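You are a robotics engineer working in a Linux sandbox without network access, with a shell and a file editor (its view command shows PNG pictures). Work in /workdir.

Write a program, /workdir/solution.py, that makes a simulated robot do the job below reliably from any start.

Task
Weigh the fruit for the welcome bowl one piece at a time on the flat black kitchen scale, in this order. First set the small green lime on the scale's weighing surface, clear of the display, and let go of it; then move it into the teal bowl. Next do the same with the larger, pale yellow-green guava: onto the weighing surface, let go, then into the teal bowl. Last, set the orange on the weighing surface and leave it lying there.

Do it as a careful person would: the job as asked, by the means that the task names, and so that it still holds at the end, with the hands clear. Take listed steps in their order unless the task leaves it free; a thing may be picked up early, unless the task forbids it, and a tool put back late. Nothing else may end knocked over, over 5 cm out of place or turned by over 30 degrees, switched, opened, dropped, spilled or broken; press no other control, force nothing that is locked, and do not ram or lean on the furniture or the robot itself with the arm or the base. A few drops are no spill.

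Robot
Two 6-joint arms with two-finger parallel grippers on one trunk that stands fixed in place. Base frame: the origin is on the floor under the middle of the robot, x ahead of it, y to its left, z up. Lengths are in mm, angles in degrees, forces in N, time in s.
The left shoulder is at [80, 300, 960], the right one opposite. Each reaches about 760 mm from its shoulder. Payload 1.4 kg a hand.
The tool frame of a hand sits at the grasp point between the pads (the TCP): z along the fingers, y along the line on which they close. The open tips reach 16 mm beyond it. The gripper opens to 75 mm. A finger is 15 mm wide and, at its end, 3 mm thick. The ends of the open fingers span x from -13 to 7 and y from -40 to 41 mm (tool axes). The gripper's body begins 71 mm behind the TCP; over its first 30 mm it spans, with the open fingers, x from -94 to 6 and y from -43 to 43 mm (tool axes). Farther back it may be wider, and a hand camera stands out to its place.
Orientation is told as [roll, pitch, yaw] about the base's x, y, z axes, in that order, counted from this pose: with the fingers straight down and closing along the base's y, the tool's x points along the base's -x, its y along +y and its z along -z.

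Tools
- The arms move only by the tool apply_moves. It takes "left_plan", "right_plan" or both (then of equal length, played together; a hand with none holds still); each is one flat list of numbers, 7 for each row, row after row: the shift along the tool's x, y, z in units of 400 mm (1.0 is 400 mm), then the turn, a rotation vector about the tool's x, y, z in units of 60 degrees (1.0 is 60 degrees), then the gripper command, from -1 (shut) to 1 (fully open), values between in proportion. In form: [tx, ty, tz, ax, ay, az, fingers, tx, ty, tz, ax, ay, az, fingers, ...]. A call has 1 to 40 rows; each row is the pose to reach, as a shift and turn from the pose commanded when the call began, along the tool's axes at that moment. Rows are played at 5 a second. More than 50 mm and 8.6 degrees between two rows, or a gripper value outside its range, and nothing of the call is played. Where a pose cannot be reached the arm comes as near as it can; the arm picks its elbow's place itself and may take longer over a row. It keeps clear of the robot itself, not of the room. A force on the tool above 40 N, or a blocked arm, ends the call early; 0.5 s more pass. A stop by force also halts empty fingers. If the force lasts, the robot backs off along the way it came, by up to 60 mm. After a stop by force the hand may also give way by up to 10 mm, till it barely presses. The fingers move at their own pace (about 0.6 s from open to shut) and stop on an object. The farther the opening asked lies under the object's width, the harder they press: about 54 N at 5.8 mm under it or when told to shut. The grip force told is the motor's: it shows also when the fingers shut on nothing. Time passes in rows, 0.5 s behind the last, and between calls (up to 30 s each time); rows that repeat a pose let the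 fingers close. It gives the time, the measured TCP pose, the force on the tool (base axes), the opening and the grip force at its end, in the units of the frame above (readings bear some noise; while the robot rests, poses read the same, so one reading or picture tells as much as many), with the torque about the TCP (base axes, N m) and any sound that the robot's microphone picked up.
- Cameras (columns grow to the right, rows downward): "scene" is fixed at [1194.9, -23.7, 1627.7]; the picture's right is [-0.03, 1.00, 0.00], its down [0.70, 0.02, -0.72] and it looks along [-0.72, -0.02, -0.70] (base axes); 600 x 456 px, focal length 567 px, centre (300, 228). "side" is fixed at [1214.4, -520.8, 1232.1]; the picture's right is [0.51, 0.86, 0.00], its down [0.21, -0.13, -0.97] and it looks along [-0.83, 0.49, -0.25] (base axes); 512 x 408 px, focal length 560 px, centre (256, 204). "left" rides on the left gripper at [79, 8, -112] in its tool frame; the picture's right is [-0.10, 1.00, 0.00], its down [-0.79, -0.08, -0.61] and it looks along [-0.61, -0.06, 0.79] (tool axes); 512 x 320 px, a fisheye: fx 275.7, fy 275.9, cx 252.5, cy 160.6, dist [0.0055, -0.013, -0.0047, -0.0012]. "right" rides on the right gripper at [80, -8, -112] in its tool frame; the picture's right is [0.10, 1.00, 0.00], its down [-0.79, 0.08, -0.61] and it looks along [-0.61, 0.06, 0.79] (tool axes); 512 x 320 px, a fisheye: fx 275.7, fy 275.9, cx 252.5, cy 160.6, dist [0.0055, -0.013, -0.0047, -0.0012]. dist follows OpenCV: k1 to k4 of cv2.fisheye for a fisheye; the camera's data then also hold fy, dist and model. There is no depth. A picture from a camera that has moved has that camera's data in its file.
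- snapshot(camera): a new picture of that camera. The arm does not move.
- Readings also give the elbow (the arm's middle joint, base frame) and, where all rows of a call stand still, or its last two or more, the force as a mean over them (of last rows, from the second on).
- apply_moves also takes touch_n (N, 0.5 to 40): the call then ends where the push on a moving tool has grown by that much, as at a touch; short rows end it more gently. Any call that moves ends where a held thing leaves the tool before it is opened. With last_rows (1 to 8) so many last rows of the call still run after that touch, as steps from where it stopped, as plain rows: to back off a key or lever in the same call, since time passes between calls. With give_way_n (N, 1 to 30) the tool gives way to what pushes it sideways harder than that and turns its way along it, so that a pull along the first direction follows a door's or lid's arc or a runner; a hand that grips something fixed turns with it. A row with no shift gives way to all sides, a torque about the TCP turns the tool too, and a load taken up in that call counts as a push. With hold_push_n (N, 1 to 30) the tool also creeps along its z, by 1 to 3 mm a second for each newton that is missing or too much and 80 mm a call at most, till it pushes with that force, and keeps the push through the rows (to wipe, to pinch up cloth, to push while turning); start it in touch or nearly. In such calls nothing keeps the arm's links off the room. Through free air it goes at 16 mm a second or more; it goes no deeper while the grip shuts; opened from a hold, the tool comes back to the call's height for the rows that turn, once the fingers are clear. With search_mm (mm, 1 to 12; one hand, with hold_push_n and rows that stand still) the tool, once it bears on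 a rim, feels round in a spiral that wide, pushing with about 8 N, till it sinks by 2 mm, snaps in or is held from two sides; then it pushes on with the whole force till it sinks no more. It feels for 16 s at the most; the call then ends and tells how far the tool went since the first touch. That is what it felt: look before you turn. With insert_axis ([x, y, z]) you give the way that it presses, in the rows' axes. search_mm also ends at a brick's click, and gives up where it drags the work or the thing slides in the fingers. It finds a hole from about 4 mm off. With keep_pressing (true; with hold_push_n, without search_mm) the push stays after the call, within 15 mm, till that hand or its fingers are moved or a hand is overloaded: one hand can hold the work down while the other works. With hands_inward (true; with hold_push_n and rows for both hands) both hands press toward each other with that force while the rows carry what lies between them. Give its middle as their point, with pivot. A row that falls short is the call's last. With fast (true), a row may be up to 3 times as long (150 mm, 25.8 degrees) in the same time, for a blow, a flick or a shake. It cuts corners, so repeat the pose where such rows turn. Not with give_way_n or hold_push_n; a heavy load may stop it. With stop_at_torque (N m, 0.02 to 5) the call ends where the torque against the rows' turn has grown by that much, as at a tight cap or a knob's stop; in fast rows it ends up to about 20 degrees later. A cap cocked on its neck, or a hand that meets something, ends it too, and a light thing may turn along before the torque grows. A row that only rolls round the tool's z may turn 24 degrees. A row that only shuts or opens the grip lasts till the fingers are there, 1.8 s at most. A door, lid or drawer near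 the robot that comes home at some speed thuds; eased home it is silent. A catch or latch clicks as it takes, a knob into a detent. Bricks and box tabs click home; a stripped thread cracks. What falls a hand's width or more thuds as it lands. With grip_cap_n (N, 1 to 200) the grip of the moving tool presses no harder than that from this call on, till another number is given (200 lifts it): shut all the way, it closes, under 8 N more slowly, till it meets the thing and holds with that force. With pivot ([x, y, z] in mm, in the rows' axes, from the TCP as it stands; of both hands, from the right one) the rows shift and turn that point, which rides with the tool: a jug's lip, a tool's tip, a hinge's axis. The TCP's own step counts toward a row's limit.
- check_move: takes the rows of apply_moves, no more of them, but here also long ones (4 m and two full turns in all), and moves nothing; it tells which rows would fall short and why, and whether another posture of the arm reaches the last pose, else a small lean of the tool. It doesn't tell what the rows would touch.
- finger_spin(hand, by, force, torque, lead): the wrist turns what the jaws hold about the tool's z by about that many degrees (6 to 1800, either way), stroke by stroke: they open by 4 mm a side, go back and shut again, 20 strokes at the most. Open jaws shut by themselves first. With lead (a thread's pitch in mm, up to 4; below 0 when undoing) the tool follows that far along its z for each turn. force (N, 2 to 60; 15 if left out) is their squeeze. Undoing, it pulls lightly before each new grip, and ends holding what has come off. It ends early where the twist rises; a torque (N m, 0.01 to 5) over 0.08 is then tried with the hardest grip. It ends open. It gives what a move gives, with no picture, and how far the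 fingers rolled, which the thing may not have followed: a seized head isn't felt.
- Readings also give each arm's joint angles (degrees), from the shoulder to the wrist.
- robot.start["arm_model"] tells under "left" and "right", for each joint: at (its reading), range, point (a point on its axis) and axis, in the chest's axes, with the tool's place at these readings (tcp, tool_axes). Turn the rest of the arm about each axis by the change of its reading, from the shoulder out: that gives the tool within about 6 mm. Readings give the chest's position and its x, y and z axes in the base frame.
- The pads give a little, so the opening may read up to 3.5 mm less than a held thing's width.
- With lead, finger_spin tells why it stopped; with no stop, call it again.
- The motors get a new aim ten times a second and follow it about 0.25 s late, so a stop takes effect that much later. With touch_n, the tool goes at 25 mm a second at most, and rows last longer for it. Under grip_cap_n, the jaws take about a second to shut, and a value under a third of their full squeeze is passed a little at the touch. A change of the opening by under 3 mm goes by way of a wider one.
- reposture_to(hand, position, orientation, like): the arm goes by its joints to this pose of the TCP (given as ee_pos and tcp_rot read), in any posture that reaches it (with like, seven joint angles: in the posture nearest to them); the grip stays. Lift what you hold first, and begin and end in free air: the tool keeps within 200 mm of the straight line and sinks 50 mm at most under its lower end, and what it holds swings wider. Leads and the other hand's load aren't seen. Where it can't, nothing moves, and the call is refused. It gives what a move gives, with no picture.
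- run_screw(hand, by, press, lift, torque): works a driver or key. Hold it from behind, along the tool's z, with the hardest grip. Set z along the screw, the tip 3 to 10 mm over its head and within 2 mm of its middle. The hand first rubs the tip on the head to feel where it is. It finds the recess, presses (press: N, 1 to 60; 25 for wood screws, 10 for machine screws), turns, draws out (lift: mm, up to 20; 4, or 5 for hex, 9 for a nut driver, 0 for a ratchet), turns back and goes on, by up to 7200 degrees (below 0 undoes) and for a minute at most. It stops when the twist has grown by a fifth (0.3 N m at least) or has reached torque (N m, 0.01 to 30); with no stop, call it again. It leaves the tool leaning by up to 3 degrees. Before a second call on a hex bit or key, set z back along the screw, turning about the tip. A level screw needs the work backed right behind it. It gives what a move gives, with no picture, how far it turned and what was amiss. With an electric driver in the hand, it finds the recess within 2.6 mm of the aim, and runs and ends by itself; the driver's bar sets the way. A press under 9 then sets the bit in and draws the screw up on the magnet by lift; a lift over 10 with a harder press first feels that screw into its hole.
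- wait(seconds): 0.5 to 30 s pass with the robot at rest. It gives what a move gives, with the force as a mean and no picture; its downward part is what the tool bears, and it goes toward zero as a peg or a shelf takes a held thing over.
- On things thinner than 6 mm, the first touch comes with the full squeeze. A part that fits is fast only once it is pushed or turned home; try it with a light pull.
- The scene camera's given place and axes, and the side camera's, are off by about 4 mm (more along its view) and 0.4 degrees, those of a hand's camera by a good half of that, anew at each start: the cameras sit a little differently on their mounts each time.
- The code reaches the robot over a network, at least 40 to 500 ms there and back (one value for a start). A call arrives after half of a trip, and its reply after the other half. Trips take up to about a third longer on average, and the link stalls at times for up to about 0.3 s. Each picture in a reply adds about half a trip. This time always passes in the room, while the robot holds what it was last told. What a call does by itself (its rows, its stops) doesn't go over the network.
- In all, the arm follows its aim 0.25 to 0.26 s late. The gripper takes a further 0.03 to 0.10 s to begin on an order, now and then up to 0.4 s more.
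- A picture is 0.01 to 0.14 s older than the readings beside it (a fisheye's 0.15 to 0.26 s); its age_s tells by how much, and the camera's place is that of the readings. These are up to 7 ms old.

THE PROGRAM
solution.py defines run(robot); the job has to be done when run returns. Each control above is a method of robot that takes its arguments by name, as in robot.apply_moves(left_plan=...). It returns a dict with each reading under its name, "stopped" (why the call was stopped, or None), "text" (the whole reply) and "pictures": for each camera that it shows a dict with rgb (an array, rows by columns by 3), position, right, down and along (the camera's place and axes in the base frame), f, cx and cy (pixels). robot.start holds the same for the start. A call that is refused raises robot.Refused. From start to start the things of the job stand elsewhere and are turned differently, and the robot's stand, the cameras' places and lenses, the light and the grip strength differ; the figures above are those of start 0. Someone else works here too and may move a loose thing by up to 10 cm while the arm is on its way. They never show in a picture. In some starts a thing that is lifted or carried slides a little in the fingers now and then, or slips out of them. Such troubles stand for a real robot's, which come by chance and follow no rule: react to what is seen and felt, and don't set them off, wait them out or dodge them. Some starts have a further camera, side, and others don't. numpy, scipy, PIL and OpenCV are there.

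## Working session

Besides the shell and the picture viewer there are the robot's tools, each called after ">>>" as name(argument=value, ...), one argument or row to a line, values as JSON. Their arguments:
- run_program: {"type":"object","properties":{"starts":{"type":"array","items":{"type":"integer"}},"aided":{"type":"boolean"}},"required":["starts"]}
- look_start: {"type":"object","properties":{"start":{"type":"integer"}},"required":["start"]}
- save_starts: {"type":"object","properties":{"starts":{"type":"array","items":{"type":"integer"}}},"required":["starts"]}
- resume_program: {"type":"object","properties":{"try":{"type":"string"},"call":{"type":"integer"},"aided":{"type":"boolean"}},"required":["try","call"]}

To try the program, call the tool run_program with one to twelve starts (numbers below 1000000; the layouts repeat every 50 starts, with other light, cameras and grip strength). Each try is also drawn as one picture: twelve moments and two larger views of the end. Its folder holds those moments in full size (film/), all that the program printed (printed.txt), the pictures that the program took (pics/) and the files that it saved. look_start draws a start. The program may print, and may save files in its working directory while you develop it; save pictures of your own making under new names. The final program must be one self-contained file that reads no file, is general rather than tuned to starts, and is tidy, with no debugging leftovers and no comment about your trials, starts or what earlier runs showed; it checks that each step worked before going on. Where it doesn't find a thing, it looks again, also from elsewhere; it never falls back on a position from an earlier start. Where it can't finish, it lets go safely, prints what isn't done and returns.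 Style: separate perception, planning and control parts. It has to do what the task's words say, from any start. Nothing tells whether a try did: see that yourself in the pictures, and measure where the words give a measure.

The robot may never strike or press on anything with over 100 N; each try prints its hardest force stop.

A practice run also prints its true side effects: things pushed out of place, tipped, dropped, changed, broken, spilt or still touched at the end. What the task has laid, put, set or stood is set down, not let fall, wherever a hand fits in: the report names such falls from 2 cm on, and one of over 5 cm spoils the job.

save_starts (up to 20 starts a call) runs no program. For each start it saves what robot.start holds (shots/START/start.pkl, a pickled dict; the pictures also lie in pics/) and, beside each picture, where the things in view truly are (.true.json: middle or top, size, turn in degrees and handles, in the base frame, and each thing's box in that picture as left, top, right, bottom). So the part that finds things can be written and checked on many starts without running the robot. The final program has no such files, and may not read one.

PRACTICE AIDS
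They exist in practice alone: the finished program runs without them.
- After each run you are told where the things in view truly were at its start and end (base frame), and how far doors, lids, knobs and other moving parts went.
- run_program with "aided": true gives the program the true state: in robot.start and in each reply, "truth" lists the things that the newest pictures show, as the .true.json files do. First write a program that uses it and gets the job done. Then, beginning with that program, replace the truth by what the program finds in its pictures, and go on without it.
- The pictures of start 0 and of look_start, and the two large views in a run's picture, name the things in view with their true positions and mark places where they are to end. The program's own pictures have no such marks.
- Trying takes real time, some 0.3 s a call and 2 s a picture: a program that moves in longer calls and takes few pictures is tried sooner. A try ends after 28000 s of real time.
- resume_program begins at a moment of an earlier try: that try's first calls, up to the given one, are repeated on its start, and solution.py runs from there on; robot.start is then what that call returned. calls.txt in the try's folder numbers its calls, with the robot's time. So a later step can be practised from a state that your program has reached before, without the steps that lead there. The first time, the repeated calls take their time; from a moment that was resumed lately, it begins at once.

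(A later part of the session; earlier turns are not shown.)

View /workdir/view/a.png

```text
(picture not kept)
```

```bash
cd /workdir && cat parts/p2_view.py
```

```text
# ======================================================================================
# Perception: pictures and outlines
# ======================================================================================

class View:
    """A picture with its lens, the camera's pose and how much each pixel is like each thing."""

    COUNTER_COLOUR = np.array([0.72, 0.536, 0.374])

    def __init__(self, name, picture):
        self.name = name
        self.raw = picture["rgb"].astype(np.float32) / 255
        self.size = np.array(self.raw.shape[1::-1])
        self.f = float(picture["f"])
        self.focal = np.array([self.f, picture.get("fy", self.f)])
        self.centre = np.array([picture["cx"], picture["cy"]]) - 0.5
        self.dist = picture["dist"] if picture.get("model") == "fisheye" else None
        self.position = np.array(picture["position"], float)
        self.axes = Rotation.from_matrix(np.array([picture[k] for k in ("right", "down", "along")]).T).as_matrix()
        self.given = self.position, self.axes
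        self.hidden = np.zeros(self.raw.shape[:2], np.uint8)
        self.screens = {}    # places of things that may stand before others

    def stretch(self, angle):
        return 1 + sum(k * angle ** (2 * i + 2) for i, k in enumerate(self.dist))

    def project(self, points):
        local = (points - self.position) @ self.axes
        if self.dist is None:
            flat = local[..., :2] / np.maximum(local[..., 2:], 1e-6)
        else:
            across = np.linalg.norm(local[..., :2], axis=-1, keepdims=True) + 1e-9
            angle = np.arctan2(across, local[..., 2:])
            flat = local[..., :2] / across * angle * self.stretch(np.minimum(angle, 1.3))
        return self.centre + self.focal * flat

    def rays(self, pixels):
        flat = (np.asarray(pixels, float) - self.centre) / self.focal
        bent = np.linalg.norm(flat, axis=-1, keepdims=True) + 1e-9
        angle = np.arctan(bent)
        for _ in range(0 if self.dist is None else 8):
            angle = bent / self.stretch(angle)
        return np.concatenate([flat / bent * np.sin(angle), np.cos(angle)], -1) @ self.axes.T

    def sample(self, image, pixels):
        return map_coordinates(image, np.moveaxis(pixels, -1, 0)[::-1], order=1, mode="nearest")

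    def shows(self, pixels):
        inside = ((pixels > 2) & (pixels < self.size - 3)).all(-1)
        return inside & (self.sample(self.hidden, pixels) == 0)

    def screened(self, points, kind):
        """Which points of a thing lie behind other things."""
        toward = self.position - points
        distance = np.linalg.norm(toward, axis=-1, keepdims=True)
        lines = points + np.minimum(np.arange(14, 300, 3.0)[:, None, None], distance - 30) / distance * toward
        behind = np.full(len(points), False)
        for name, place in self.screens.items():
            if name != kind:
                behind |= distance_to(name, lines - place).min(0) < 2
        return behind

    def hide(self, centres, radii, slack):
        """Mark the pixels that these balls may cover."""
        for centre, radius in zip(centres, radii):
            if (centre - self.position) @ self.axes[:, 2] > 1.5 * radius:
                pixels = self.project(ball_outline(centre, self.position, radius + slack, 16))
                cv2.fillConvexPoly(self.hidden, np.clip(pixels, -2000, 2000).astype(np.int32), 1)

    def balance(self, gains):
        """Even out colour cast and exposure by the counter, and grade the pixels. Gives the gains."""
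        grid = np.array([[x, y, COUNTER_Z] for x in range(420, 900, 12) for y in range(-450, 450, 12)])
        pixels = self.project(grid)
        pixels = pixels[self.shows(pixels) & (unit(grid - self.position)[:, 2] < -0.35)].astype(int)
        wood = self.raw[pixels[:, 1], pixels[:, 0]]
        red, green, blue = (wood * gains).T
        wood = wood[(red > 1.1 * green) & (green > 0.2) & (blue > 0.42 * green)]
        if len(wood) > 60:
            unclipped = wood[wood[:, 0] <= max(0.98, np.percentile(wood[:, 0], 10))]
            gains = self.COUNTER_COLOUR / (np.median(unclipped / unclipped[:, 1:2], 0) * np.median(wood[:, 1]))
        self.rgb = self.raw * np.float32(gains)
        if gains[0] < 0.85 * gains[1]:
            clipped = self.raw[..., 0] > 0.97
            self.rgb[..., 0] = np.maximum(self.rgb[..., 0], clipped * self.rgb[..., 1] / 0.76)
        self.rgb = cv2.GaussianBlur(self.rgb, (0, 0), 0.7)
        hue, sat, val = cv2.split(cv2.cvtColor(self.rgb, cv2.COLOR_RGB2HSV))
        hue = (hue + 60) % 360 - 60
        dark = ramp(val, 0.48, 0.3) * ramp(sat, 0.75, 0.62)
        self.like = {
            "orange": ramp(sat, 0.56, 0.72) * ramp(hue, 18, 24) * ramp(hue, 48, 43) * ramp(val, 0.2, 0.35),
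            "guava": ramp(sat, 0.3, 0.45) * ramp(hue, 33, 41) * ramp(hue, 70, 64) * ramp(val, 0.2, 0.3),
            "lime": ramp(sat - 0.2 * ramp(val, 0.2, 0.08), 0.35, 0.52) * ramp(hue, 42, 58) * ramp(hue, 108, 95)
            * ramp(val, 0.02, 0.05),
            "bowl": ramp(sat, 0.06, 0.14) * ramp(sat, 0.62, 0.5) * ramp(hue, 45, 80) * ramp(hue, 200, 185)
            * ramp(val, 0.1, 0.18),
            "scale": dark * ramp(hue, 75, 55),
            "display": ramp(val, 0.28, 0.48),
            "bottle": ramp(hue, 21, 13) * ramp(hue, -30, -20) * ramp(sat, 0.15, 0.28) * ramp(sat, 0.76, 0.66)
            * ramp(val, 0.35, 0.48),
            "fingers": np.maximum(ramp(val, 0.5, 0.3), ramp(sat, 0.4, 0.25) * ramp(val, 0.85, 0.7)),
        }
        self.hue, self.sat, self.val = hue, sat, val
        rays = self.rays(np.stack(np.meshgrid(*(np.arange(1, n, 4) for n in self.size)), -1))
        ahead = self.position[0] + rays[..., 0] * (COUNTER_Z - self.position[2]) / np.minimum(rays[..., 2], -0.01)
        self.before_counter = cv2.resize(np.float32(ahead < COUNTER_FRONT + 10), tuple(self.size)) > 0.5
        return gains


def ball_outline(centre, eye, radius, count):
    """Points where lines from the eye touch a ball, counter-clockwise as the eye sees them."""
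    distance = np.linalg.norm(eye - centre)
    to_eye = (eye - centre) / distance
    a = unit(np.cross([0.1, 0.2, 1.0], to_eye))
    angle = np.linspace(0, 2 * np.pi, count, endpoint=False)[:, None]
    lift = min(radius / distance, 0.95)
    circle = a * np.cos(angle) + np.cross(to_eye, a) * np.sin(angle)
    return centre + radius * (lift * to_eye + np.sqrt(1 - lift ** 2) * circle)


def along_polygon(corners, count):
    closed = np.vstack([corners, corners[:1]])
    run = np.r_[0, np.cumsum(np.linalg.norm(np.diff(closed, axis=0), axis=1))]
    steps = (np.arange(count) + 0.5) / count * run[-1]
    return np.stack([np.interp(steps, run, column) for column in closed.T], -1)


def rounded_box(half, corner, count):
    arcs = [(half - corner) * signs + corner * np.array([np.cos(a), np.sin(a)])
            for k, signs in enumerate([(1, 1), (-1, 1), (-1, -1), (1, -1)])
            for a in (k + np.linspace(0, 1, 6)) * np.pi / 2]
    return along_polygon(np.array(arcs), count)


@dataclass
class Outline:
    """Edge points of a thing in its own frame, with the thing on their left as the eye sees them."""
    like: str
    points: np.ndarray
    tangents: np.ndarray
    tolerance: np.ndarray    # how far each may be from the true edge


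def loop(like, points, tolerance):
    return Outline(like, points, np.roll(points, -1, 0) - np.roll(points, 1, 0), np.zeros(len(points)) + tolerance)


# Stretches of an open finger's outline as the hand's camera sees it, in the tool frame.
FINGER_EDGES = np.array([[[7.7, 40.3, 8.8], [8.5, 43.6, -13.2]], [[8.8, 45.4, -19.2], [11.3, 56.3, -52.2]],
                         [[-8.5, 37.15, 9.8], [-26.5, 37.55, -12.2]], [[-28.5, 37.7, -14.2], [-38.5, 38, -28.2]]])


def outlines(kind, eye):
    if kind in FRUITS:
        fruit = FRUITS[kind]
        squash = np.array([1, 1, fruit.squash])
        points = ball_outline(np.zeros(3), eye / squash, fruit.radius, 48) * squash
        level = points[:, 2] / fruit.radius
        glare_or_shade = 1.5 * ramp(level, 0.25, 0.6) + 2.5 * ramp(level, -0.6, -0.9)
        return [loop(kind, points, np.hypot(fruit.roundness, glare_or_shade))]
    if kind == "bottle":
        return [loop(kind, ball_outline(UP * CAP_HEIGHT, eye, CAP_RADIUS, 24), 2.0)]
    if kind == "bowl":
        angle = np.linspace(0, 2 * np.pi, 72, endpoint=False)
        rim = np.c_[BOWL_RIM.mean() * np.cos(angle), BOWL_RIM.mean() * np.sin(angle), np.full(72, BOWL_HEIGHT - 0.5)]
        far = ((rim - eye) * rim)[:, :2].sum(1) > 0
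        return [loop(kind, rim, np.where(far, 1.8, 9.0))]
    if kind == "scale":
        top = loop(kind, np.c_[rounded_box(SCALE_HALF - 0.5, 16, 80), np.full(80, SCALE_HEIGHT)], 0.7)
        near = ((eye - top.points) * np.cross(top.tangents, UP)).sum(1) > 0
        top.points[near, 2], top.tolerance[near] = SCALE_HEIGHT / 3, 4.0
        display = np.c_[rounded_box(DISPLAY_HALF, 0.5, 20) + DISPLAY_CENTRE, np.full(20, SCALE_HEIGHT)]
        return [top, loop("display", display, 1.5)]
    steps = np.linspace(0, 1, 8)[:, None, None]
    points = (FINGER_EDGES[:, 0] * (1 - steps) + FINGER_EDGES[:, 1] * steps).reshape(-1, 3)
    tangents = np.tile((FINGER_EDGES[:, 1] - FINGER_EDGES[:, 0]) * [[1], [1], [-1], [-1]], (8, 1)) * -1
    return [Outline(kind, np.vstack([points, points * [1, -1, 1]]), np.vstack([tangents, tangents * [-1, 1, -1]]),
                    np.full(2 * len(points), 0.3))]


@dataclass
class Sighting:
    """A thing as one picture shows it: planes through the camera that touch its outline."""
    kind: str
    origin: np.ndarray       # where the outline alone puts it
    axes: np.ndarray
    points: np.ndarray       # in the thing's frame
    normals: np.ndarray      # in the camera's frame
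    sigma: np.ndarray
    support: float           # share of the whole outline that was found
    agreement: float         # share of its visible part that was found


def find_edges(view, outline, origin, axes, reach):
    """Search across an outline for where the thing's colour ends."""
    to_points = origin + outline.points @ axes.T - view.position
    rays = unit(to_points)
    normals = unit(np.cross(rays, outline.tangents @ axes.T))
    steps = np.arange(-2 * reach - 6, 2 * reach + 7) / 2
    pixels = view.project(view.position + rays[:, None] + normals[:, None] * steps[:, None] / view.f)
    like = view.sample(view.like[outline.like], pixels)
    drop = (like[:, :-12] + like[:, 3:-9] - like[:, 9:-3] - like[:, 12:]) / 2
    colour = np.stack([view.sample(view.rgb[..., k], pixels) for k in range(3)], -1)
    contrast = np.linalg.norm(colour[:, 7:-5] - colour[:, 5:-7], axis=-1)
    score = np.maximum(drop, 0) * contrast / (1 + (steps[6:-6] / reach) ** 2)
    rows, best = np.arange(len(rays)), score[:, 1:-1].argmax(1) + 1
    before, peak, after = (contrast[rows, best + k] for k in (-1, 0, 1))
    fine = np.clip((after - before) / np.maximum(2 * (2 * peak - before - after), 1e-4), -1.5, 1.5)
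    offset = (steps[6:-6][best] + fine / 2) / view.f
    visible, found = np.full(len(rays), True), (drop[rows, best] > 0.3) & (peak > 0.012)
    if outline.like != "fingers":
        visible = view.shows(pixels[:, len(steps) // 2]) & ~view.screened(view.position + to_points, outline.like)
        found &= visible & view.shows(pixels[rows, best + 6])
    sigma = np.hypot(0.5 / view.f, outline.tolerance / np.linalg.norm(to_points, axis=1))
    return outline.points, unit(normals - offset[:, None] * rays), sigma, visible, found


def fit_outline(view, kind, origin, axes, reach, height_slack):
    """Slide a thing's outline onto its edges in the picture, from a rough pose. None if they aren't there."""
    tilt = 0.04 if kind in ("scale", "bowl") else 1e-4
    stiffness = 1 / np.array([60, 60, height_slack, tilt, tilt, 0.2 if kind == "scale" else 1e-4]) ** 2
    moved = np.zeros(6)
    for span in (reach, reach, (reach + 3) // 2, 4, 3):
        parts = [find_edges(view, outline, origin, axes, span)
                 for outline in outlines(kind, (view.position - origin) @ axes)]
        points, normals, sigma, visible, found = (np.concatenate(column) for column in zip(*parts))
        if found.sum() < 8:
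            return None
        arms = points @ axes.T
        distance = np.linalg.norm(origin + arms - view.position, axis=1)
        miss = (normals * (origin + arms - view.position)).sum(1) / distance
        slopes = np.c_[normals, np.cross(arms, normals)] / distance[:, None]
        step = np.zeros(6)
        for scale in np.geomspace(span, 1.5, 5):
            left = (miss + slopes @ step) / sigma
            weights = found / sigma ** 2 / (1 + (left / scale) ** 2) ** 2
            step = -np.linalg.solve(slopes.T * weights @ slopes + np.diag(stiffness),
                                    slopes.T * weights @ miss + stiffness * moved)
        moved += step
        origin, axes = origin + step[:3], spin(step[3:]) @ axes
    good = found & (np.abs(miss + slopes @ step) < 2.2 * sigma)
    if good.sum() < 8:
        return None
    return Sighting(kind, origin, axes, points[good], normals[good] @ view.axes, sigma[good], good.mean(),
                    good.sum() / visible.sum())


def colour_blobs(view, kind):
    """Direction and angular radius of the largest patches of a thing's colour."""
    mask = ((view.like[kind] > 0.5) & (view.hidden == 0) & ~view.before_counter).astype(np.uint8)
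    mask = cv2.morphologyEx(mask, cv2.MORPH_OPEN, np.ones((3, 3), np.uint8))
    contours = cv2.findContours(mask, cv2.RETR_EXTERNAL, cv2.CHAIN_APPROX_NONE)[0]
    contours = [c for c in sorted(contours, key=cv2.contourArea, reverse=True)[:25] if cv2.contourArea(c) > 15]
    for contour in contours:
        patch = cv2.drawContours(np.zeros_like(mask), [contour], 0, 1, -1)
        _, depth, _, deepest = cv2.minMaxLoc(cv2.distanceTransform(patch, cv2.DIST_L2, 5))
        hull = cv2.convexHull(contour)
        shapes = [along_polygon(hull[:, 0].astype(float), 32)]
        if cv2.contourArea(hull) > 4.2 * depth ** 2:
            shapes.append(deepest + rounded_box(np.full(2, depth), depth, 32))
        for rays in map(view.rays, shapes):
            middle = unit(rays.mean(0))
            yield middle, np.percentile(np.arccos(np.clip(rays @ middle, -1, 1)), 70) + 0.5 / view.f


def search_flat(view, kind):
    """Rough places and headings of the scale or the bowl, from a top view of the plane of its top."""
    cell = 5.0
    x, y = np.meshgrid(np.arange(WORK_X[0] - 20, WORK_X[1], cell), np.arange(*WORK_Y, cell), indexing="ij")
    height = COUNTER_Z + (SCALE_HEIGHT if kind == "scale" else BOWL_HEIGHT)
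    if view.position[2] < height + 25:
        return []
    pixels = view.project(np.stack([x, y, np.full_like(x, height)], -1))
    top = np.float32((2 * view.sample(view.like[kind], pixels) - 1) * (view.shows(pixels) & (x > COUNTER_FRONT)))
    offsets = np.stack(np.meshgrid(*[np.arange(-32, 33) * cell] * 2, indexing="ij"), -1)
    found = []
    for heading in np.arange(0, 360, 10) * DEG if kind == "scale" else [0.0]:
        local = offsets @ turn(2, heading)[:2, :2]
        if kind == "scale":
            outside = (np.abs(local) - SCALE_HALF).max(-1)
            display = (np.abs(local - DISPLAY_CENTRE) <= DISPLAY_HALF).all(-1)
        else:
            outside, display = np.linalg.norm(local, axis=-1) - BOWL_RIM.mean(), False
        kernel = np.float32(np.where(display, -3.0, (outside < 0) - 1.0 * ((outside > 0) & (outside < 25))))
        score = cv2.filter2D(top, -1, kernel / np.abs(kernel).sum(), borderType=cv2.BORDER_CONSTANT)
        at = np.unravel_index(score.argmax(), score.shape)
        found.append((score[at], np.array([x[at], y[at], COUNTER_Z]), heading))
    return [(place, heading) for score, place, heading in sorted(found, key=lambda c: -c[0])[:3] if score > 0.25]
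```

```bash
cd /workdir; wc -l parts/*.py; cat parts/p0_head.py parts/p1*.py parts/p2_view.py
```

```text
   69 parts/p0_head.py
  184 parts/p1_geom.py
  289 parts/p2_view.py
  339 parts/p3_belief.py
  343 parts/p4_plan.py
  470 parts/p5_control.py
 1694 total
"""Weigh the lime and the guava and put them into the bowl, then leave the orange on the scale.

Perception fits the outlines of the things to the pictures and feeds one filter, which holds the
places of the things together with the errors of the cameras and of the arms' joints.
Planning searches hand poses and paths that are within reach and clear of everything known.
Control plays them on the soft arms, corrects them by eye and checks every step.

Lengths are in mm and angles in radians, in the base frame, unless a name says otherwise.
"""
from contextlib import suppress
from dataclasses import dataclass, replace

import cv2
import numpy as np
from scipy.ndimage import map_coordinates
from scipy.spatial.transform import Rotation

DEG = np.pi / 180
UP = np.array([0.0, 0.0, 1.0])
SIDES = ("left", "right")

# The workplace and the sizes of the things in it.
COUNTER_Z = 875.0
COUNTER_FRONT = 380.0
WORK_X = (COUNTER_FRONT, 980.0)
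WORK_Y = (-560.0, 560.0)
SCALE_HALF = np.array([85.0, 110.0])     # the scale's own y points to the end with the display
SCALE_HEIGHT = 18.0
PAN_CENTRE = np.array([0.0, -18.0])
PAN_HALF = np.array([73.0, 70.0])
DISPLAY_CENTRE = np.array([0.0, 86.0])
DISPLAY_HALF = np.array([29.0, 12.5])
BOWL_RIM = np.array([105.0, 100.0])
BOWL_HEIGHT = 62.0
BOWL_INSIDE = 82.0                       # a fruit whose middle is within this radius is in the bowl
BOWL_PROFILE = np.array([[0, 5], [38, 5.5], [52, 8], [64, 13], [80, 25], [92, 43], [100, 62.0]])
BOWL_OUTSIDE = np.array([[105, 62], [97, 41], [84, 21], [66, 8], [45, 0], [0, 0.0]])
BOTTLE_RADIUS = 19.0
BOTTLE_HEIGHT = 110.0
CAP_RADIUS = 15.0                        # the bottle is found by its pink cap, taken as a ball
CAP_HEIGHT = 99.0


@dataclass(frozen=True)
class Fruit:
    radius: float        # across
    squash: float        # upright radius as a share of that
    height: float        # of its middle over what it lies on
    roundness: float     # how far its outline may be from that shape
    hues: tuple
    saturation: float    # the least
    squeeze: float       # N: holds it without bruising it


FRUITS = {"lime": Fruit(21.6, 0.91, 18.5, 1.6, (61, 92), 0.5, 8.5),
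          "guava": Fruit(29.1, 1.0, 28.7, 0.5, (39, 63), 0.46, 10.0),
          "orange": Fruit(35.6, 0.97, 34.5, 0.4, (24, 43), 0.7, 14.0)}
FULL_OPENING = 75.0
FINGERTIP = 16.0                         # beyond the TCP


class Setback(Exception):
    """Something went otherwise than planned; the step is begun anew."""


class Unfinished(Exception):
    """A step that can't be done."""


# ======================================================================================
# Geometry of the robot and the things
# ======================================================================================

def unit(v):
    return v / np.linalg.norm(v, axis=-1, keepdims=True)


def turn(axis, angle):
    """Rotation matrices about the x, y or z axis (0, 1, 2) for any array of angles."""
    angle = np.asarray(angle, float)
    i, j = (axis + 1) % 3, (axis + 2) % 3
    out = np.zeros(angle.shape + (3, 3))
    out[..., axis, axis] = 1
    out[..., i, i] = out[..., j, j] = np.cos(angle)
    out[..., j, i] = np.sin(angle)
    out[..., i, j] = -np.sin(angle)
    return out


def ramp(x, zero, one):
    return np.clip((x - zero) / (one - zero), 0, 1)


def ease(t):
    return t * t * (3 - 2 * t)


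def spin(vector):
    return Rotation.from_rotvec(vector).as_matrix()


def angle_between(axes, other):
    return np.arccos(np.clip(((axes * other).sum((-1, -2)) - 1) / 2, -1, 1))


def act(axes, vector):
    return (axes @ np.asarray(vector, float)[..., None])[..., 0]


FINGERS_DOWN = turn(1, np.pi)


def hand_axes(heading, tilt, roll):
    """Tool axes with the fingers leaning by tilt from straight down toward the heading."""
    return turn(2, heading) @ turn(1, np.pi - tilt) @ turn(2, roll)


def read_pose(reply, side):
    axes = Rotation.from_euler("xyz", reply[side + "_tcp_rot"], degrees=True).as_matrix() @ FINGERS_DOWN
    return np.array(reply[side + "_ee_pos"], float), axes


class Kinematics:
    """One arm. Joint vectors are (swing, shoulder, elbow, pitch, yaw, roll), alike for both arms."""

    def __init__(self, start, side):
        model = start["arm_model"][side]
        used = [0, 1, 3, 4, 5, 6]
        points = np.array(model["point"])[used] + start["chest position"]
        tool_axes = np.array(model["tool_axes"]).T
        mirror = -1 if side == "left" else 1
        self.side = side
        self.signs = np.array([mirror, 1, 1, 1, mirror, mirror])
        self.zero = np.array([0, 0, 0, 0, 90, 0])
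        limits = (np.array(model["range"])[used].T - self.zero) * self.signs * DEG
        self.low, self.high = limits.min(0), limits.max(0)
        at = self.from_reading(model["at"])
        upper, fore = (turn(2, -at[0]) @ (points[k + 1] - points[k]) for k in (1, 2))
        yaw_axis = np.array(model["axis"][5])
        wrist = points[4] + yaw_axis * ((points[5] - points[4]) @ yaw_axis)
        self.base = np.array([points[0, 0], points[0, 1], points[1, 2]])
        self.offset = np.linalg.norm(points[1] - self.base)
        self.lengths = np.linalg.norm([upper, fore, wrist - points[3]], axis=1)
        self.straight = at[1] + at[2] - np.arctan2(fore[0], fore[2])
        self.tool = tool_axes.T @ (np.array(model["tcp"]) + start["chest position"] - wrist)

    def from_reading(self, angles):
        return (np.array(angles, float)[[0, 1, 3, 4, 5, 6]] - self.zero) * self.signs * DEG

    def to_reading(self, q):
        return np.insert(q / self.signs / DEG + self.zero, 2, 0.0)

    def read(self, reply):
        """The motors' joint vector, refined by the finer reading of the TCP."""
        q = self.from_reading(reply[self.side + "_joint angles"])
        tcp = self.pose(q)[0]
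        slopes = self.jacobian(q, tcp)[:3]
        return q + slopes.T @ np.linalg.solve(slopes @ slopes.T + 1e4 * np.eye(3), reply[self.side + "_ee_pos"] - tcp)

    def chain(self, q):
        """Shoulder, elbow, pitch joint, wrist and TCP, with the axes of the wrist link and the tool."""
        plane = turn(2, q[..., 0])
        link = plane @ turn(1, q[..., 1] + q[..., 2] + q[..., 3])
        axes = link @ turn(0, q[..., 4]) @ turn(2, q[..., 5])
        shoulder = self.base + self.offset * plane[..., 0]
        elbow = shoulder + self.lengths[0] * (plane @ turn(1, q[..., 1]))[..., 2]
        pitch = elbow + self.lengths[1] * (plane @ turn(1, q[..., 1] + q[..., 2] - self.straight))[..., 2]
        wrist = pitch + self.lengths[2] * link[..., 2]
        return (shoulder, elbow, pitch, wrist, wrist + act(axes, self.tool)), link, axes

    def pose(self, q):
        points, _, axes = self.chain(q)
        return points[-1], axes

    def jacobian(self, q, point):
        """Shift of a point on the hand and turn of the hand for each joint, 6 x 6."""
        (shoulder, elbow, pitch, wrist, _), link, axes = self.chain(q)
        joint_axes = np.array([UP, link[:, 1], link[:, 1], link[:, 1], link[:, 0], axes[:, 2]])
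        pivots = np.array([self.base, shoulder, elbow, pitch, wrist, wrist])
        return np.vstack([np.cross(joint_axes, point - pivots).T, joint_axes.T])

    def solve(self, position, axes):
        """Joint vectors with the elbow up; the arm is stretched toward a pose that is out of reach."""
        wrist = position - act(axes, self.tool) - self.base
        swing = np.arctan2(wrist[..., 1], wrist[..., 0])
        local = turn(2, -swing) @ axes
        slope = np.arctan2(local[..., 0, 2], local[..., 2, 2]) % (2 * np.pi)
        yaw = -np.arcsin(np.clip(local[..., 1, 2], -1, 1))
        roll = np.arctan2(local[..., 1, 0], local[..., 1, 1])
        upper, fore, link = self.lengths
        out = np.hypot(wrist[..., 0], wrist[..., 1]) - self.offset - link * np.sin(slope)
        high = wrist[..., 2] - link * np.cos(slope)
        bend = np.arccos(np.clip((out ** 2 + high ** 2 - upper ** 2 - fore ** 2) / (2 * upper * fore), -1, 1))
        shoulder = np.arctan2(out, high) - np.arctan2(fore * np.sin(bend), upper + fore * np.cos(bend))
        elbow = bend + self.straight
        return np.stack([swing, shoulder, elbow, slope - shoulder - elbow, yaw, roll], -1)

    def azimuth(self, point):
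        return np.arctan2(point[..., 1] - self.base[1], point[..., 0] - self.base[0])

    def radius(self, point):
        return np.hypot(point[..., 0] - self.base[0], point[..., 1] - self.base[1])

    def balls(self, q, opening):
        """Balls that cover the hand, its camera and the arm: centres, radii and which are fingers."""
        (shoulder, elbow, pitch, wrist, tcp), link, axes = self.chain(q)
        hand, fingers = hand_balls(self.side, opening)
        centres = tcp[..., None, :] + hand[:, :3] @ np.swapaxes(axes, -1, -2)
        arm = [wrist - 70 * link[..., 0], pitch]
        arm += [a + (b - a) * t for a, b in ((pitch, elbow), (elbow, shoulder)) for t in (0.2, 0.4, 0.6, 0.8, 1.0)]
        radii = np.r_[hand[:, 3], 44, np.full(len(arm) - 1, 40.0)]
        return np.concatenate([centres, np.stack(arm, -2)], -2), radii, np.arange(len(radii)) < fingers


def hand_balls(side, opening):
    """Rows of x, y, z and radius in the tool frame, the fingers' first, and the count of those."""
    finger = np.array([[4, 1.5, 13, 3], [-7, 1.5, 13, 3], [4, 2, 0, 3], [-18, 2, 2, 3], [4, 4, -14, 4],
                       [-28, 4, -12, 4], [4, 6, -28, 6], [-18, 6, -28, 6], [-38, 6, -30, 6], [3, 9, -44, 9],
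                       [-22, 9, -44, 9], [-48, 9, -46, 9]], float)
    root = np.array([[x, 10, -60, 11] for x in (2, -25, -52, -78)], float)
    sided = [(part + [0, opening / 2, 0, 0]) * [1, sign, 1, 1] for part in (finger, root) for sign in (1, -1)]
    body = [[x, y, -86, 17] for x in (-8, -44, -80) for y in (-30, 0, 30)]
    body += [[3, y, -69, 9] for y in (-24, -8, 8, 24)] + [[-44, 0, z, 32] for z in (-115, -145, -175, -205)]
    lean = 1 if side == "left" else -1
    camera = [[x, lean * (x + 44) / 14, -124, 8] for x in (-4, 10, 24, 38, 52, 66)] + [[88, 9 * lean, -123, 19]]
    return np.vstack(sided + [body, camera]), 2 * len(finger)


def bowl_distances():
    """Distance from the bowl's wall for each mm of height (rows) and radius (columns)."""
    free = np.ones((300, 300), np.uint8)
    cv2.fillPoly(free, [np.vstack([BOWL_PROFILE, BOWL_OUTSIDE]).round().astype(np.int32)], 0)
    return cv2.distanceTransform(free, cv2.DIST_L2, cv2.DIST_MASK_PRECISE)


BOWL_DISTANCES = bowl_distances()


def height_in_bowl(name, across):
    """Height over the counter of a fruit's middle when it touches the bowl this far from the bowl's axis."""
    fruit, gaps = FRUITS[name], np.linspace(-0.95, 0.95, 39)
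    wall = np.interp(np.abs(np.asarray(across)[..., None] + gaps * fruit.radius), *BOWL_PROFILE.T)
    return (wall + fruit.height * np.sqrt(1 - gaps ** 2)).max(-1)


def distance_to(name, points):
    """Distance from the bowl, the bottle or a fruit, for points counted from its origin."""
    across, over = np.hypot(points[..., 0], points[..., 1]), points[..., 2]
    if name == "bowl":
        return BOWL_DISTANCES[tuple(np.clip(v + 0.5, 0, 299).astype(int) for v in (over, across))]
    if name == "bottle":
        return np.hypot(np.maximum(across - BOTTLE_RADIUS, 0), np.maximum(over - BOTTLE_HEIGHT, 0))
    return np.hypot(across, over) - FRUITS[name].radius
# ======================================================================================
# Perception: pictures and outlines
# ======================================================================================

class View:
    """A picture with its lens, the camera's pose and how much each pixel is like each thing."""

    COUNTER_COLOUR = np.array([0.72, 0.536, 0.374])

    def __init__(self, name, picture):
        self.name = name
        self.raw = picture["rgb"].astype(np.float32) / 255
        self.size = np.array(self.raw.shape[1::-1])
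        self.f = float(picture["f"])
        self.focal = np.array([self.f, picture.get("fy", self.f)])
        self.centre = np.array([picture["cx"], picture["cy"]]) - 0.5
        self.dist = picture["dist"] if picture.get("model") == "fisheye" else None
        self.position = np.array(picture["position"], float)
        self.axes = Rotation.from_matrix(np.array([picture[k] for k in ("right", "down", "along")]).T).as_matrix()
        self.given = self.position, self.axes
        self.hidden = np.zeros(self.raw.shape[:2], np.uint8)
        self.screens = {}    # places of things that may stand before others

    def stretch(self, angle):
        return 1 + sum(k * angle ** (2 * i + 2) for i, k in enumerate(self.dist))

    def project(self, points):
        local = (points - self.position) @ self.axes
        if self.dist is None:
            flat = local[..., :2] / np.maximum(local[..., 2:], 1e-6)
        else:
            across = np.linalg.norm(local[..., :2], axis=-1, keepdims=True) + 1e-9
            angle = np.arctan2(across, local[..., 2:])
            flat = local[..., :2] / across * angle * self.stretch(np.minimum(angle, 1.3))
        return self.centre + self.focal * flat

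    def rays(self, pixels):
        flat = (np.asarray(pixels, float) - self.centre) / self.focal
        bent = np.linalg.norm(flat, axis=-1, keepdims=True) + 1e-9
        angle = np.arctan(bent)
        for _ in range(0 if self.dist is None else 8):
            angle = bent / self.stretch(angle)
        return np.concatenate([flat / bent * np.sin(angle), np.cos(angle)], -1) @ self.axes.T

    def sample(self, image, pixels):
        return map_coordinates(image, np.moveaxis(pixels, -1, 0)[::-1], order=1, mode="nearest")

    def shows(self, pixels):
        inside = ((pixels > 2) & (pixels < self.size - 3)).all(-1)
        return inside & (self.sample(self.hidden, pixels) == 0)

    def screened(self, points, kind):
        """Which points of a thing lie behind other things."""
        toward = self.position - points
        distance = np.linalg.norm(toward, axis=-1, keepdims=True)
        lines = points + np.minimum(np.arange(14, 300, 3.0)[:, None, None], distance - 30) / distance * toward
        behind = np.full(len(points), False)
        for name, place in self.screens.items():
            if name != kind:
                behind |= distance_to(name, lines - place).min(0) < 2
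        return behind

    def hide(self, centres, radii, slack):
        """Mark the pixels that these balls may cover."""
        for centre, radius in zip(centres, radii):
            if (centre - self.position) @ self.axes[:, 2] > 1.5 * radius:
                pixels = self.project(ball_outline(centre, self.position, radius + slack, 16))
                cv2.fillConvexPoly(self.hidden, np.clip(pixels, -2000, 2000).astype(np.int32), 1)

    def balance(self, gains):
        """Even out colour cast and exposure by the counter, and grade the pixels. Gives the gains."""
        grid = np.array([[x, y, COUNTER_Z] for x in range(420, 900, 12) for y in range(-450, 450, 12)])
        pixels = self.project(grid)
        pixels = pixels[self.shows(pixels) & (unit(grid - self.position)[:, 2] < -0.35)].astype(int)
        wood = self.raw[pixels[:, 1], pixels[:, 0]]
        red, green, blue = (wood * gains).T
        wood = wood[(red > 1.1 * green) & (green > 0.2) & (blue > 0.42 * green)]
        if len(wood) > 60:
            unclipped = wood[wood[:, 0] <= max(0.98, np.percentile(wood[:, 0], 10))]
            gains = self.COUNTER_COLOUR / (np.median(unclipped / unclipped[:, 1:2], 0) * np.median(wood[:, 1]))
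        self.rgb = self.raw * np.float32(gains)
        if gains[0] < 0.85 * gains[1]:
            clipped = self.raw[..., 0] > 0.97
            self.rgb[..., 0] = np.maximum(self.rgb[..., 0], clipped * self.rgb[..., 1] / 0.76)
        self.rgb = cv2.GaussianBlur(self.rgb, (0, 0), 0.7)
        hue, sat, val = cv2.split(cv2.cvtColor(self.rgb, cv2.COLOR_RGB2HSV))
        hue = (hue + 60) % 360 - 60
        dark = ramp(val, 0.48, 0.3) * ramp(sat, 0.75, 0.62)
        self.like = {
            "orange": ramp(sat, 0.56, 0.72) * ramp(hue, 18, 24) * ramp(hue, 48, 43) * ramp(val, 0.2, 0.35),
            "guava": ramp(sat, 0.3, 0.45) * ramp(hue, 33, 41) * ramp(hue, 70, 64) * ramp(val, 0.2, 0.3),
            "lime": ramp(sat - 0.2 * ramp(val, 0.2, 0.08), 0.35, 0.52) * ramp(hue, 42, 58) * ramp(hue, 108, 95)
            * ramp(val, 0.02, 0.05),
            "bowl": ramp(sat, 0.06, 0.14) * ramp(sat, 0.62, 0.5) * ramp(hue, 45, 80) * ramp(hue, 200, 185)
            * ramp(val, 0.1, 0.18),
            "scale": dark * ramp(hue, 75, 55),
            "display": ramp(val, 0.28, 0.48),
            "bottle": ramp(hue, 21, 13) * ramp(hue, -30, -20) * ramp(sat, 0.15, 0.28) * ramp(sat, 0.76, 0.66)
            * ramp(val, 0.35, 0.48),
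            "fingers": np.maximum(ramp(val, 0.5, 0.3), ramp(sat, 0.4, 0.25) * ramp(val, 0.85, 0.7)),
        }
        self.hue, self.sat, self.val = hue, sat, val
        rays = self.rays(np.stack(np.meshgrid(*(np.arange(1, n, 4) for n in self.size)), -1))
        ahead = self.position[0] + rays[..., 0] * (COUNTER_Z - self.position[2]) / np.minimum(rays[..., 2], -0.01)
        self.before_counter = cv2.resize(np.float32(ahead < COUNTER_FRONT + 10), tuple(self.size)) > 0.5
        return gains


def ball_outline(centre, eye, radius, count):
    """Points where lines from the eye touch a ball, counter-clockwise as the eye sees them."""
    distance = np.linalg.norm(eye - centre)
    to_eye = (eye - centre) / distance
    a = unit(np.cross([0.1, 0.2, 1.0], to_eye))
    angle = np.linspace(0, 2 * np.pi, count, endpoint=False)[:, None]
    lift = min(radius / distance, 0.95)
    circle = a * np.cos(angle) + np.cross(to_eye, a) * np.sin(angle)
    return centre + radius * (lift * to_eye + np.sqrt(1 - lift ** 2) * circle)


def along_polygon(corners, count):
    closed = np.vstack([corners, corners[:1]])
    run = np.r_[0, np.cumsum(np.linalg.norm(np.diff(closed, axis=0), axis=1))]
    steps = (np.arange(count) + 0.5) / count * run[-1]
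    return np.stack([np.interp(steps, run, column) for column in closed.T], -1)


def rounded_box(half, corner, count):
    arcs = [(half - corner) * signs + corner * np.array([np.cos(a), np.sin(a)])
            for k, signs in enumerate([(1, 1), (-1, 1), (-1, -1), (1, -1)])
            for a in (k + np.linspace(0, 1, 6)) * np.pi / 2]
    return along_polygon(np.array(arcs), count)


@dataclass
class Outline:
    """Edge points of a thing in its own frame, with the thing on their left as the eye sees them."""
    like: str
    points: np.ndarray
    tangents: np.ndarray
    tolerance: np.ndarray    # how far each may be from the true edge


def loop(like, points, tolerance):
    return Outline(like, points, np.roll(points, -1, 0) - np.roll(points, 1, 0), np.zeros(len(points)) + tolerance)


# Stretches of an open finger's outline as the hand's camera sees it, in the tool frame.
FINGER_EDGES = np.array([[[7.7, 40.3, 8.8], [8.5, 43.6, -13.2]], [[8.8, 45.4, -19.2], [11.3, 56.3, -52.2]],
                         [[-8.5, 37.15, 9.8], [-26.5, 37.55, -12.2]], [[-28.5, 37.7, -14.2], [-38.5, 38, -28.2]]])


def outlines(kind, eye):
    if kind in FRUITS:
        fruit = FRUITS[kind]
        squash = np.array([1, 1, fruit.squash])
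        points = ball_outline(np.zeros(3), eye / squash, fruit.radius, 48) * squash
        level = points[:, 2] / fruit.radius
        glare_or_shade = 1.5 * ramp(level, 0.25, 0.6) + 2.5 * ramp(level, -0.6, -0.9)
        return [loop(kind, points, np.hypot(fruit.roundness, glare_or_shade))]
    if kind == "bottle":
        return [loop(kind, ball_outline(UP * CAP_HEIGHT, eye, CAP_RADIUS, 24), 2.0)]
    if kind == "bowl":
        angle = np.linspace(0, 2 * np.pi, 72, endpoint=False)
        rim = np.c_[BOWL_RIM.mean() * np.cos(angle), BOWL_RIM.mean() * np.sin(angle), np.full(72, BOWL_HEIGHT - 0.5)]
        far = ((rim - eye) * rim)[:, :2].sum(1) > 0
        return [loop(kind, rim, np.where(far, 1.8, 9.0))]
    if kind == "scale":
        top = loop(kind, np.c_[rounded_box(SCALE_HALF - 0.5, 16, 80), np.full(80, SCALE_HEIGHT)], 0.7)
        near = ((eye - top.points) * np.cross(top.tangents, UP)).sum(1) > 0
        top.points[near, 2], top.tolerance[near] = SCALE_HEIGHT / 3, 4.0
        display = np.c_[rounded_box(DISPLAY_HALF, 0.5, 20) + DISPLAY_CENTRE, np.full(20, SCALE_HEIGHT)]
        return [top, loop("display", display, 1.5)]
    steps = np.linspace(0, 1, 8)[:, None, None]
    points = (FINGER_EDGES[:, 0] * (1 - steps) + FINGER_EDGES[:, 1] * steps).reshape(-1, 3)
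    tangents = np.tile((FINGER_EDGES[:, 1] - FINGER_EDGES[:, 0]) * [[1], [1], [-1], [-1]], (8, 1)) * -1
    return [Outline(kind, np.vstack([points, points * [1, -1, 1]]), np.vstack([tangents, tangents * [-1, 1, -1]]),
                    np.full(2 * len(points), 0.3))]


@dataclass
class Sighting:
    """A thing as one picture shows it: planes through the camera that touch its outline."""
    kind: str
    origin: np.ndarray       # where the outline alone puts it
    axes: np.ndarray
    points: np.ndarray       # in the thing's frame
    normals: np.ndarray      # in the camera's frame
    sigma: np.ndarray
    support: float           # share of the whole outline that was found
    agreement: float         # share of its visible part that was found


def find_edges(view, outline, origin, axes, reach):
    """Search across an outline for where the thing's colour ends."""
    to_points = origin + outline.points @ axes.T - view.position
    rays = unit(to_points)
    normals = unit(np.cross(rays, outline.tangents @ axes.T))
    steps = np.arange(-2 * reach - 6, 2 * reach + 7) / 2
    pixels = view.project(view.position + rays[:, None] + normals[:, None] * steps[:, None] / view.f)
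    like = view.sample(view.like[outline.like], pixels)
    drop = (like[:, :-12] + like[:, 3:-9] - like[:, 9:-3] - like[:, 12:]) / 2
    colour = np.stack([view.sample(view.rgb[..., k], pixels) for k in range(3)], -1)
    contrast = np.linalg.norm(colour[:, 7:-5] - colour[:, 5:-7], axis=-1)
    score = np.maximum(drop, 0) * contrast / (1 + (steps[6:-6] / reach) ** 2)
    rows, best = np.arange(len(rays)), score[:, 1:-1].argmax(1) + 1
    before, peak, after = (contrast[rows, best + k] for k in (-1, 0, 1))
    fine = np.clip((after - before) / np.maximum(2 * (2 * peak - before - after), 1e-4), -1.5, 1.5)
    offset = (steps[6:-6][best] + fine / 2) / view.f
    visible, found = np.full(len(rays), True), (drop[rows, best] > 0.3) & (peak > 0.012)
    if outline.like != "fingers":
        visible = view.shows(pixels[:, len(steps) // 2]) & ~view.screened(view.position + to_points, outline.like)
        found &= visible & view.shows(pixels[rows, best + 6])
    sigma = np.hypot(0.5 / view.f, outline.tolerance / np.linalg.norm(to_points, axis=1))
    return outline.points, unit(normals - offset[:, None] * rays), sigma, visible, found


def fit_outline(view, kind, origin, axes, reach, height_slack):
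    """Slide a thing's outline onto its edges in the picture, from a rough pose. None if they aren't there."""
    tilt = 0.04 if kind in ("scale", "bowl") else 1e-4
    stiffness = 1 / np.array([60, 60, height_slack, tilt, tilt, 0.2 if kind == "scale" else 1e-4]) ** 2
    moved = np.zeros(6)
    for span in (reach, reach, (reach + 3) // 2, 4, 3):
        parts = [find_edges(view, outline, origin, axes, span)
                 for outline in outlines(kind, (view.position - origin) @ axes)]
        points, normals, sigma, visible, found = (np.concatenate(column) for column in zip(*parts))
        if found.sum() < 8:
            return None
        arms = points @ axes.T
        distance = np.linalg.norm(origin + arms - view.position, axis=1)
        miss = (normals * (origin + arms - view.position)).sum(1) / distance
        slopes = np.c_[normals, np.cross(arms, normals)] / distance[:, None]
        step = np.zeros(6)
        for scale in np.geomspace(span, 1.5, 5):
            left = (miss + slopes @ step) / sigma
            weights = found / sigma ** 2 / (1 + (left / scale) ** 2) ** 2
            step = -np.linalg.solve(slopes.T * weights @ slopes + np.diag(stiffness),
                                    slopes.T * weights @ miss + stiffness * moved)
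        moved += step
        origin, axes = origin + step[:3], spin(step[3:]) @ axes
    good = found & (np.abs(miss + slopes @ step) < 2.2 * sigma)
    if good.sum() < 8:
        return None
    return Sighting(kind, origin, axes, points[good], normals[good] @ view.axes, sigma[good], good.mean(),
                    good.sum() / visible.sum())


def colour_blobs(view, kind):
    """Direction and angular radius of the largest patches of a thing's colour."""
    mask = ((view.like[kind] > 0.5) & (view.hidden == 0) & ~view.before_counter).astype(np.uint8)
    mask = cv2.morphologyEx(mask, cv2.MORPH_OPEN, np.ones((3, 3), np.uint8))
    contours = cv2.findContours(mask, cv2.RETR_EXTERNAL, cv2.CHAIN_APPROX_NONE)[0]
    contours = [c for c in sorted(contours, key=cv2.contourArea, reverse=True)[:25] if cv2.contourArea(c) > 15]
    for contour in contours:
        patch = cv2.drawContours(np.zeros_like(mask), [contour], 0, 1, -1)
        _, depth, _, deepest = cv2.minMaxLoc(cv2.distanceTransform(patch, cv2.DIST_L2, 5))
        hull = cv2.convexHull(contour)
        shapes = [along_polygon(hull[:, 0].astype(float), 32)]
        if cv2.contourArea(hull) > 4.2 * depth ** 2:
            shapes.append(deepest + rounded_box(np.full(2, depth), depth, 32))
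        for rays in map(view.rays, shapes):
            middle = unit(rays.mean(0))
            yield middle, np.percentile(np.arccos(np.clip(rays @ middle, -1, 1)), 70) + 0.5 / view.f


def search_flat(view, kind):
    """Rough places and headings of the scale or the bowl, from a top view of the plane of its top."""
    cell = 5.0
    x, y = np.meshgrid(np.arange(WORK_X[0] - 20, WORK_X[1], cell), np.arange(*WORK_Y, cell), indexing="ij")
    height = COUNTER_Z + (SCALE_HEIGHT if kind == "scale" else BOWL_HEIGHT)
    if view.position[2] < height + 25:
        return []
    pixels = view.project(np.stack([x, y, np.full_like(x, height)], -1))
    top = np.float32((2 * view.sample(view.like[kind], pixels) - 1) * (view.shows(pixels) & (x > COUNTER_FRONT)))
    offsets = np.stack(np.meshgrid(*[np.arange(-32, 33) * cell] * 2, indexing="ij"), -1)
    found = []
    for heading in np.arange(0, 360, 10) * DEG if kind == "scale" else [0.0]:
        local = offsets @ turn(2, heading)[:2, :2]
        if kind == "scale":
            outside = (np.abs(local) - SCALE_HALF).max(-1)
            display = (np.abs(local - DISPLAY_CENTRE) <= DISPLAY_HALF).all(-1)
        else:
            outside, display = np.linalg.norm(local, axis=-1) - BOWL_RIM.mean(), False
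        kernel = np.float32(np.where(display, -3.0, (outside < 0) - 1.0 * ((outside > 0) & (outside < 25))))
        score = cv2.filter2D(top, -1, kernel / np.abs(kernel).sum(), borderType=cv2.BORDER_CONSTANT)
        at = np.unravel_index(score.argmax(), score.shape)
        found.append((score[at], np.array([x[at], y[at], COUNTER_Z]), heading))
    return [(place, heading) for score, place, heading in sorted(found, key=lambda c: -c[0])[:3] if score > 0.25]
```

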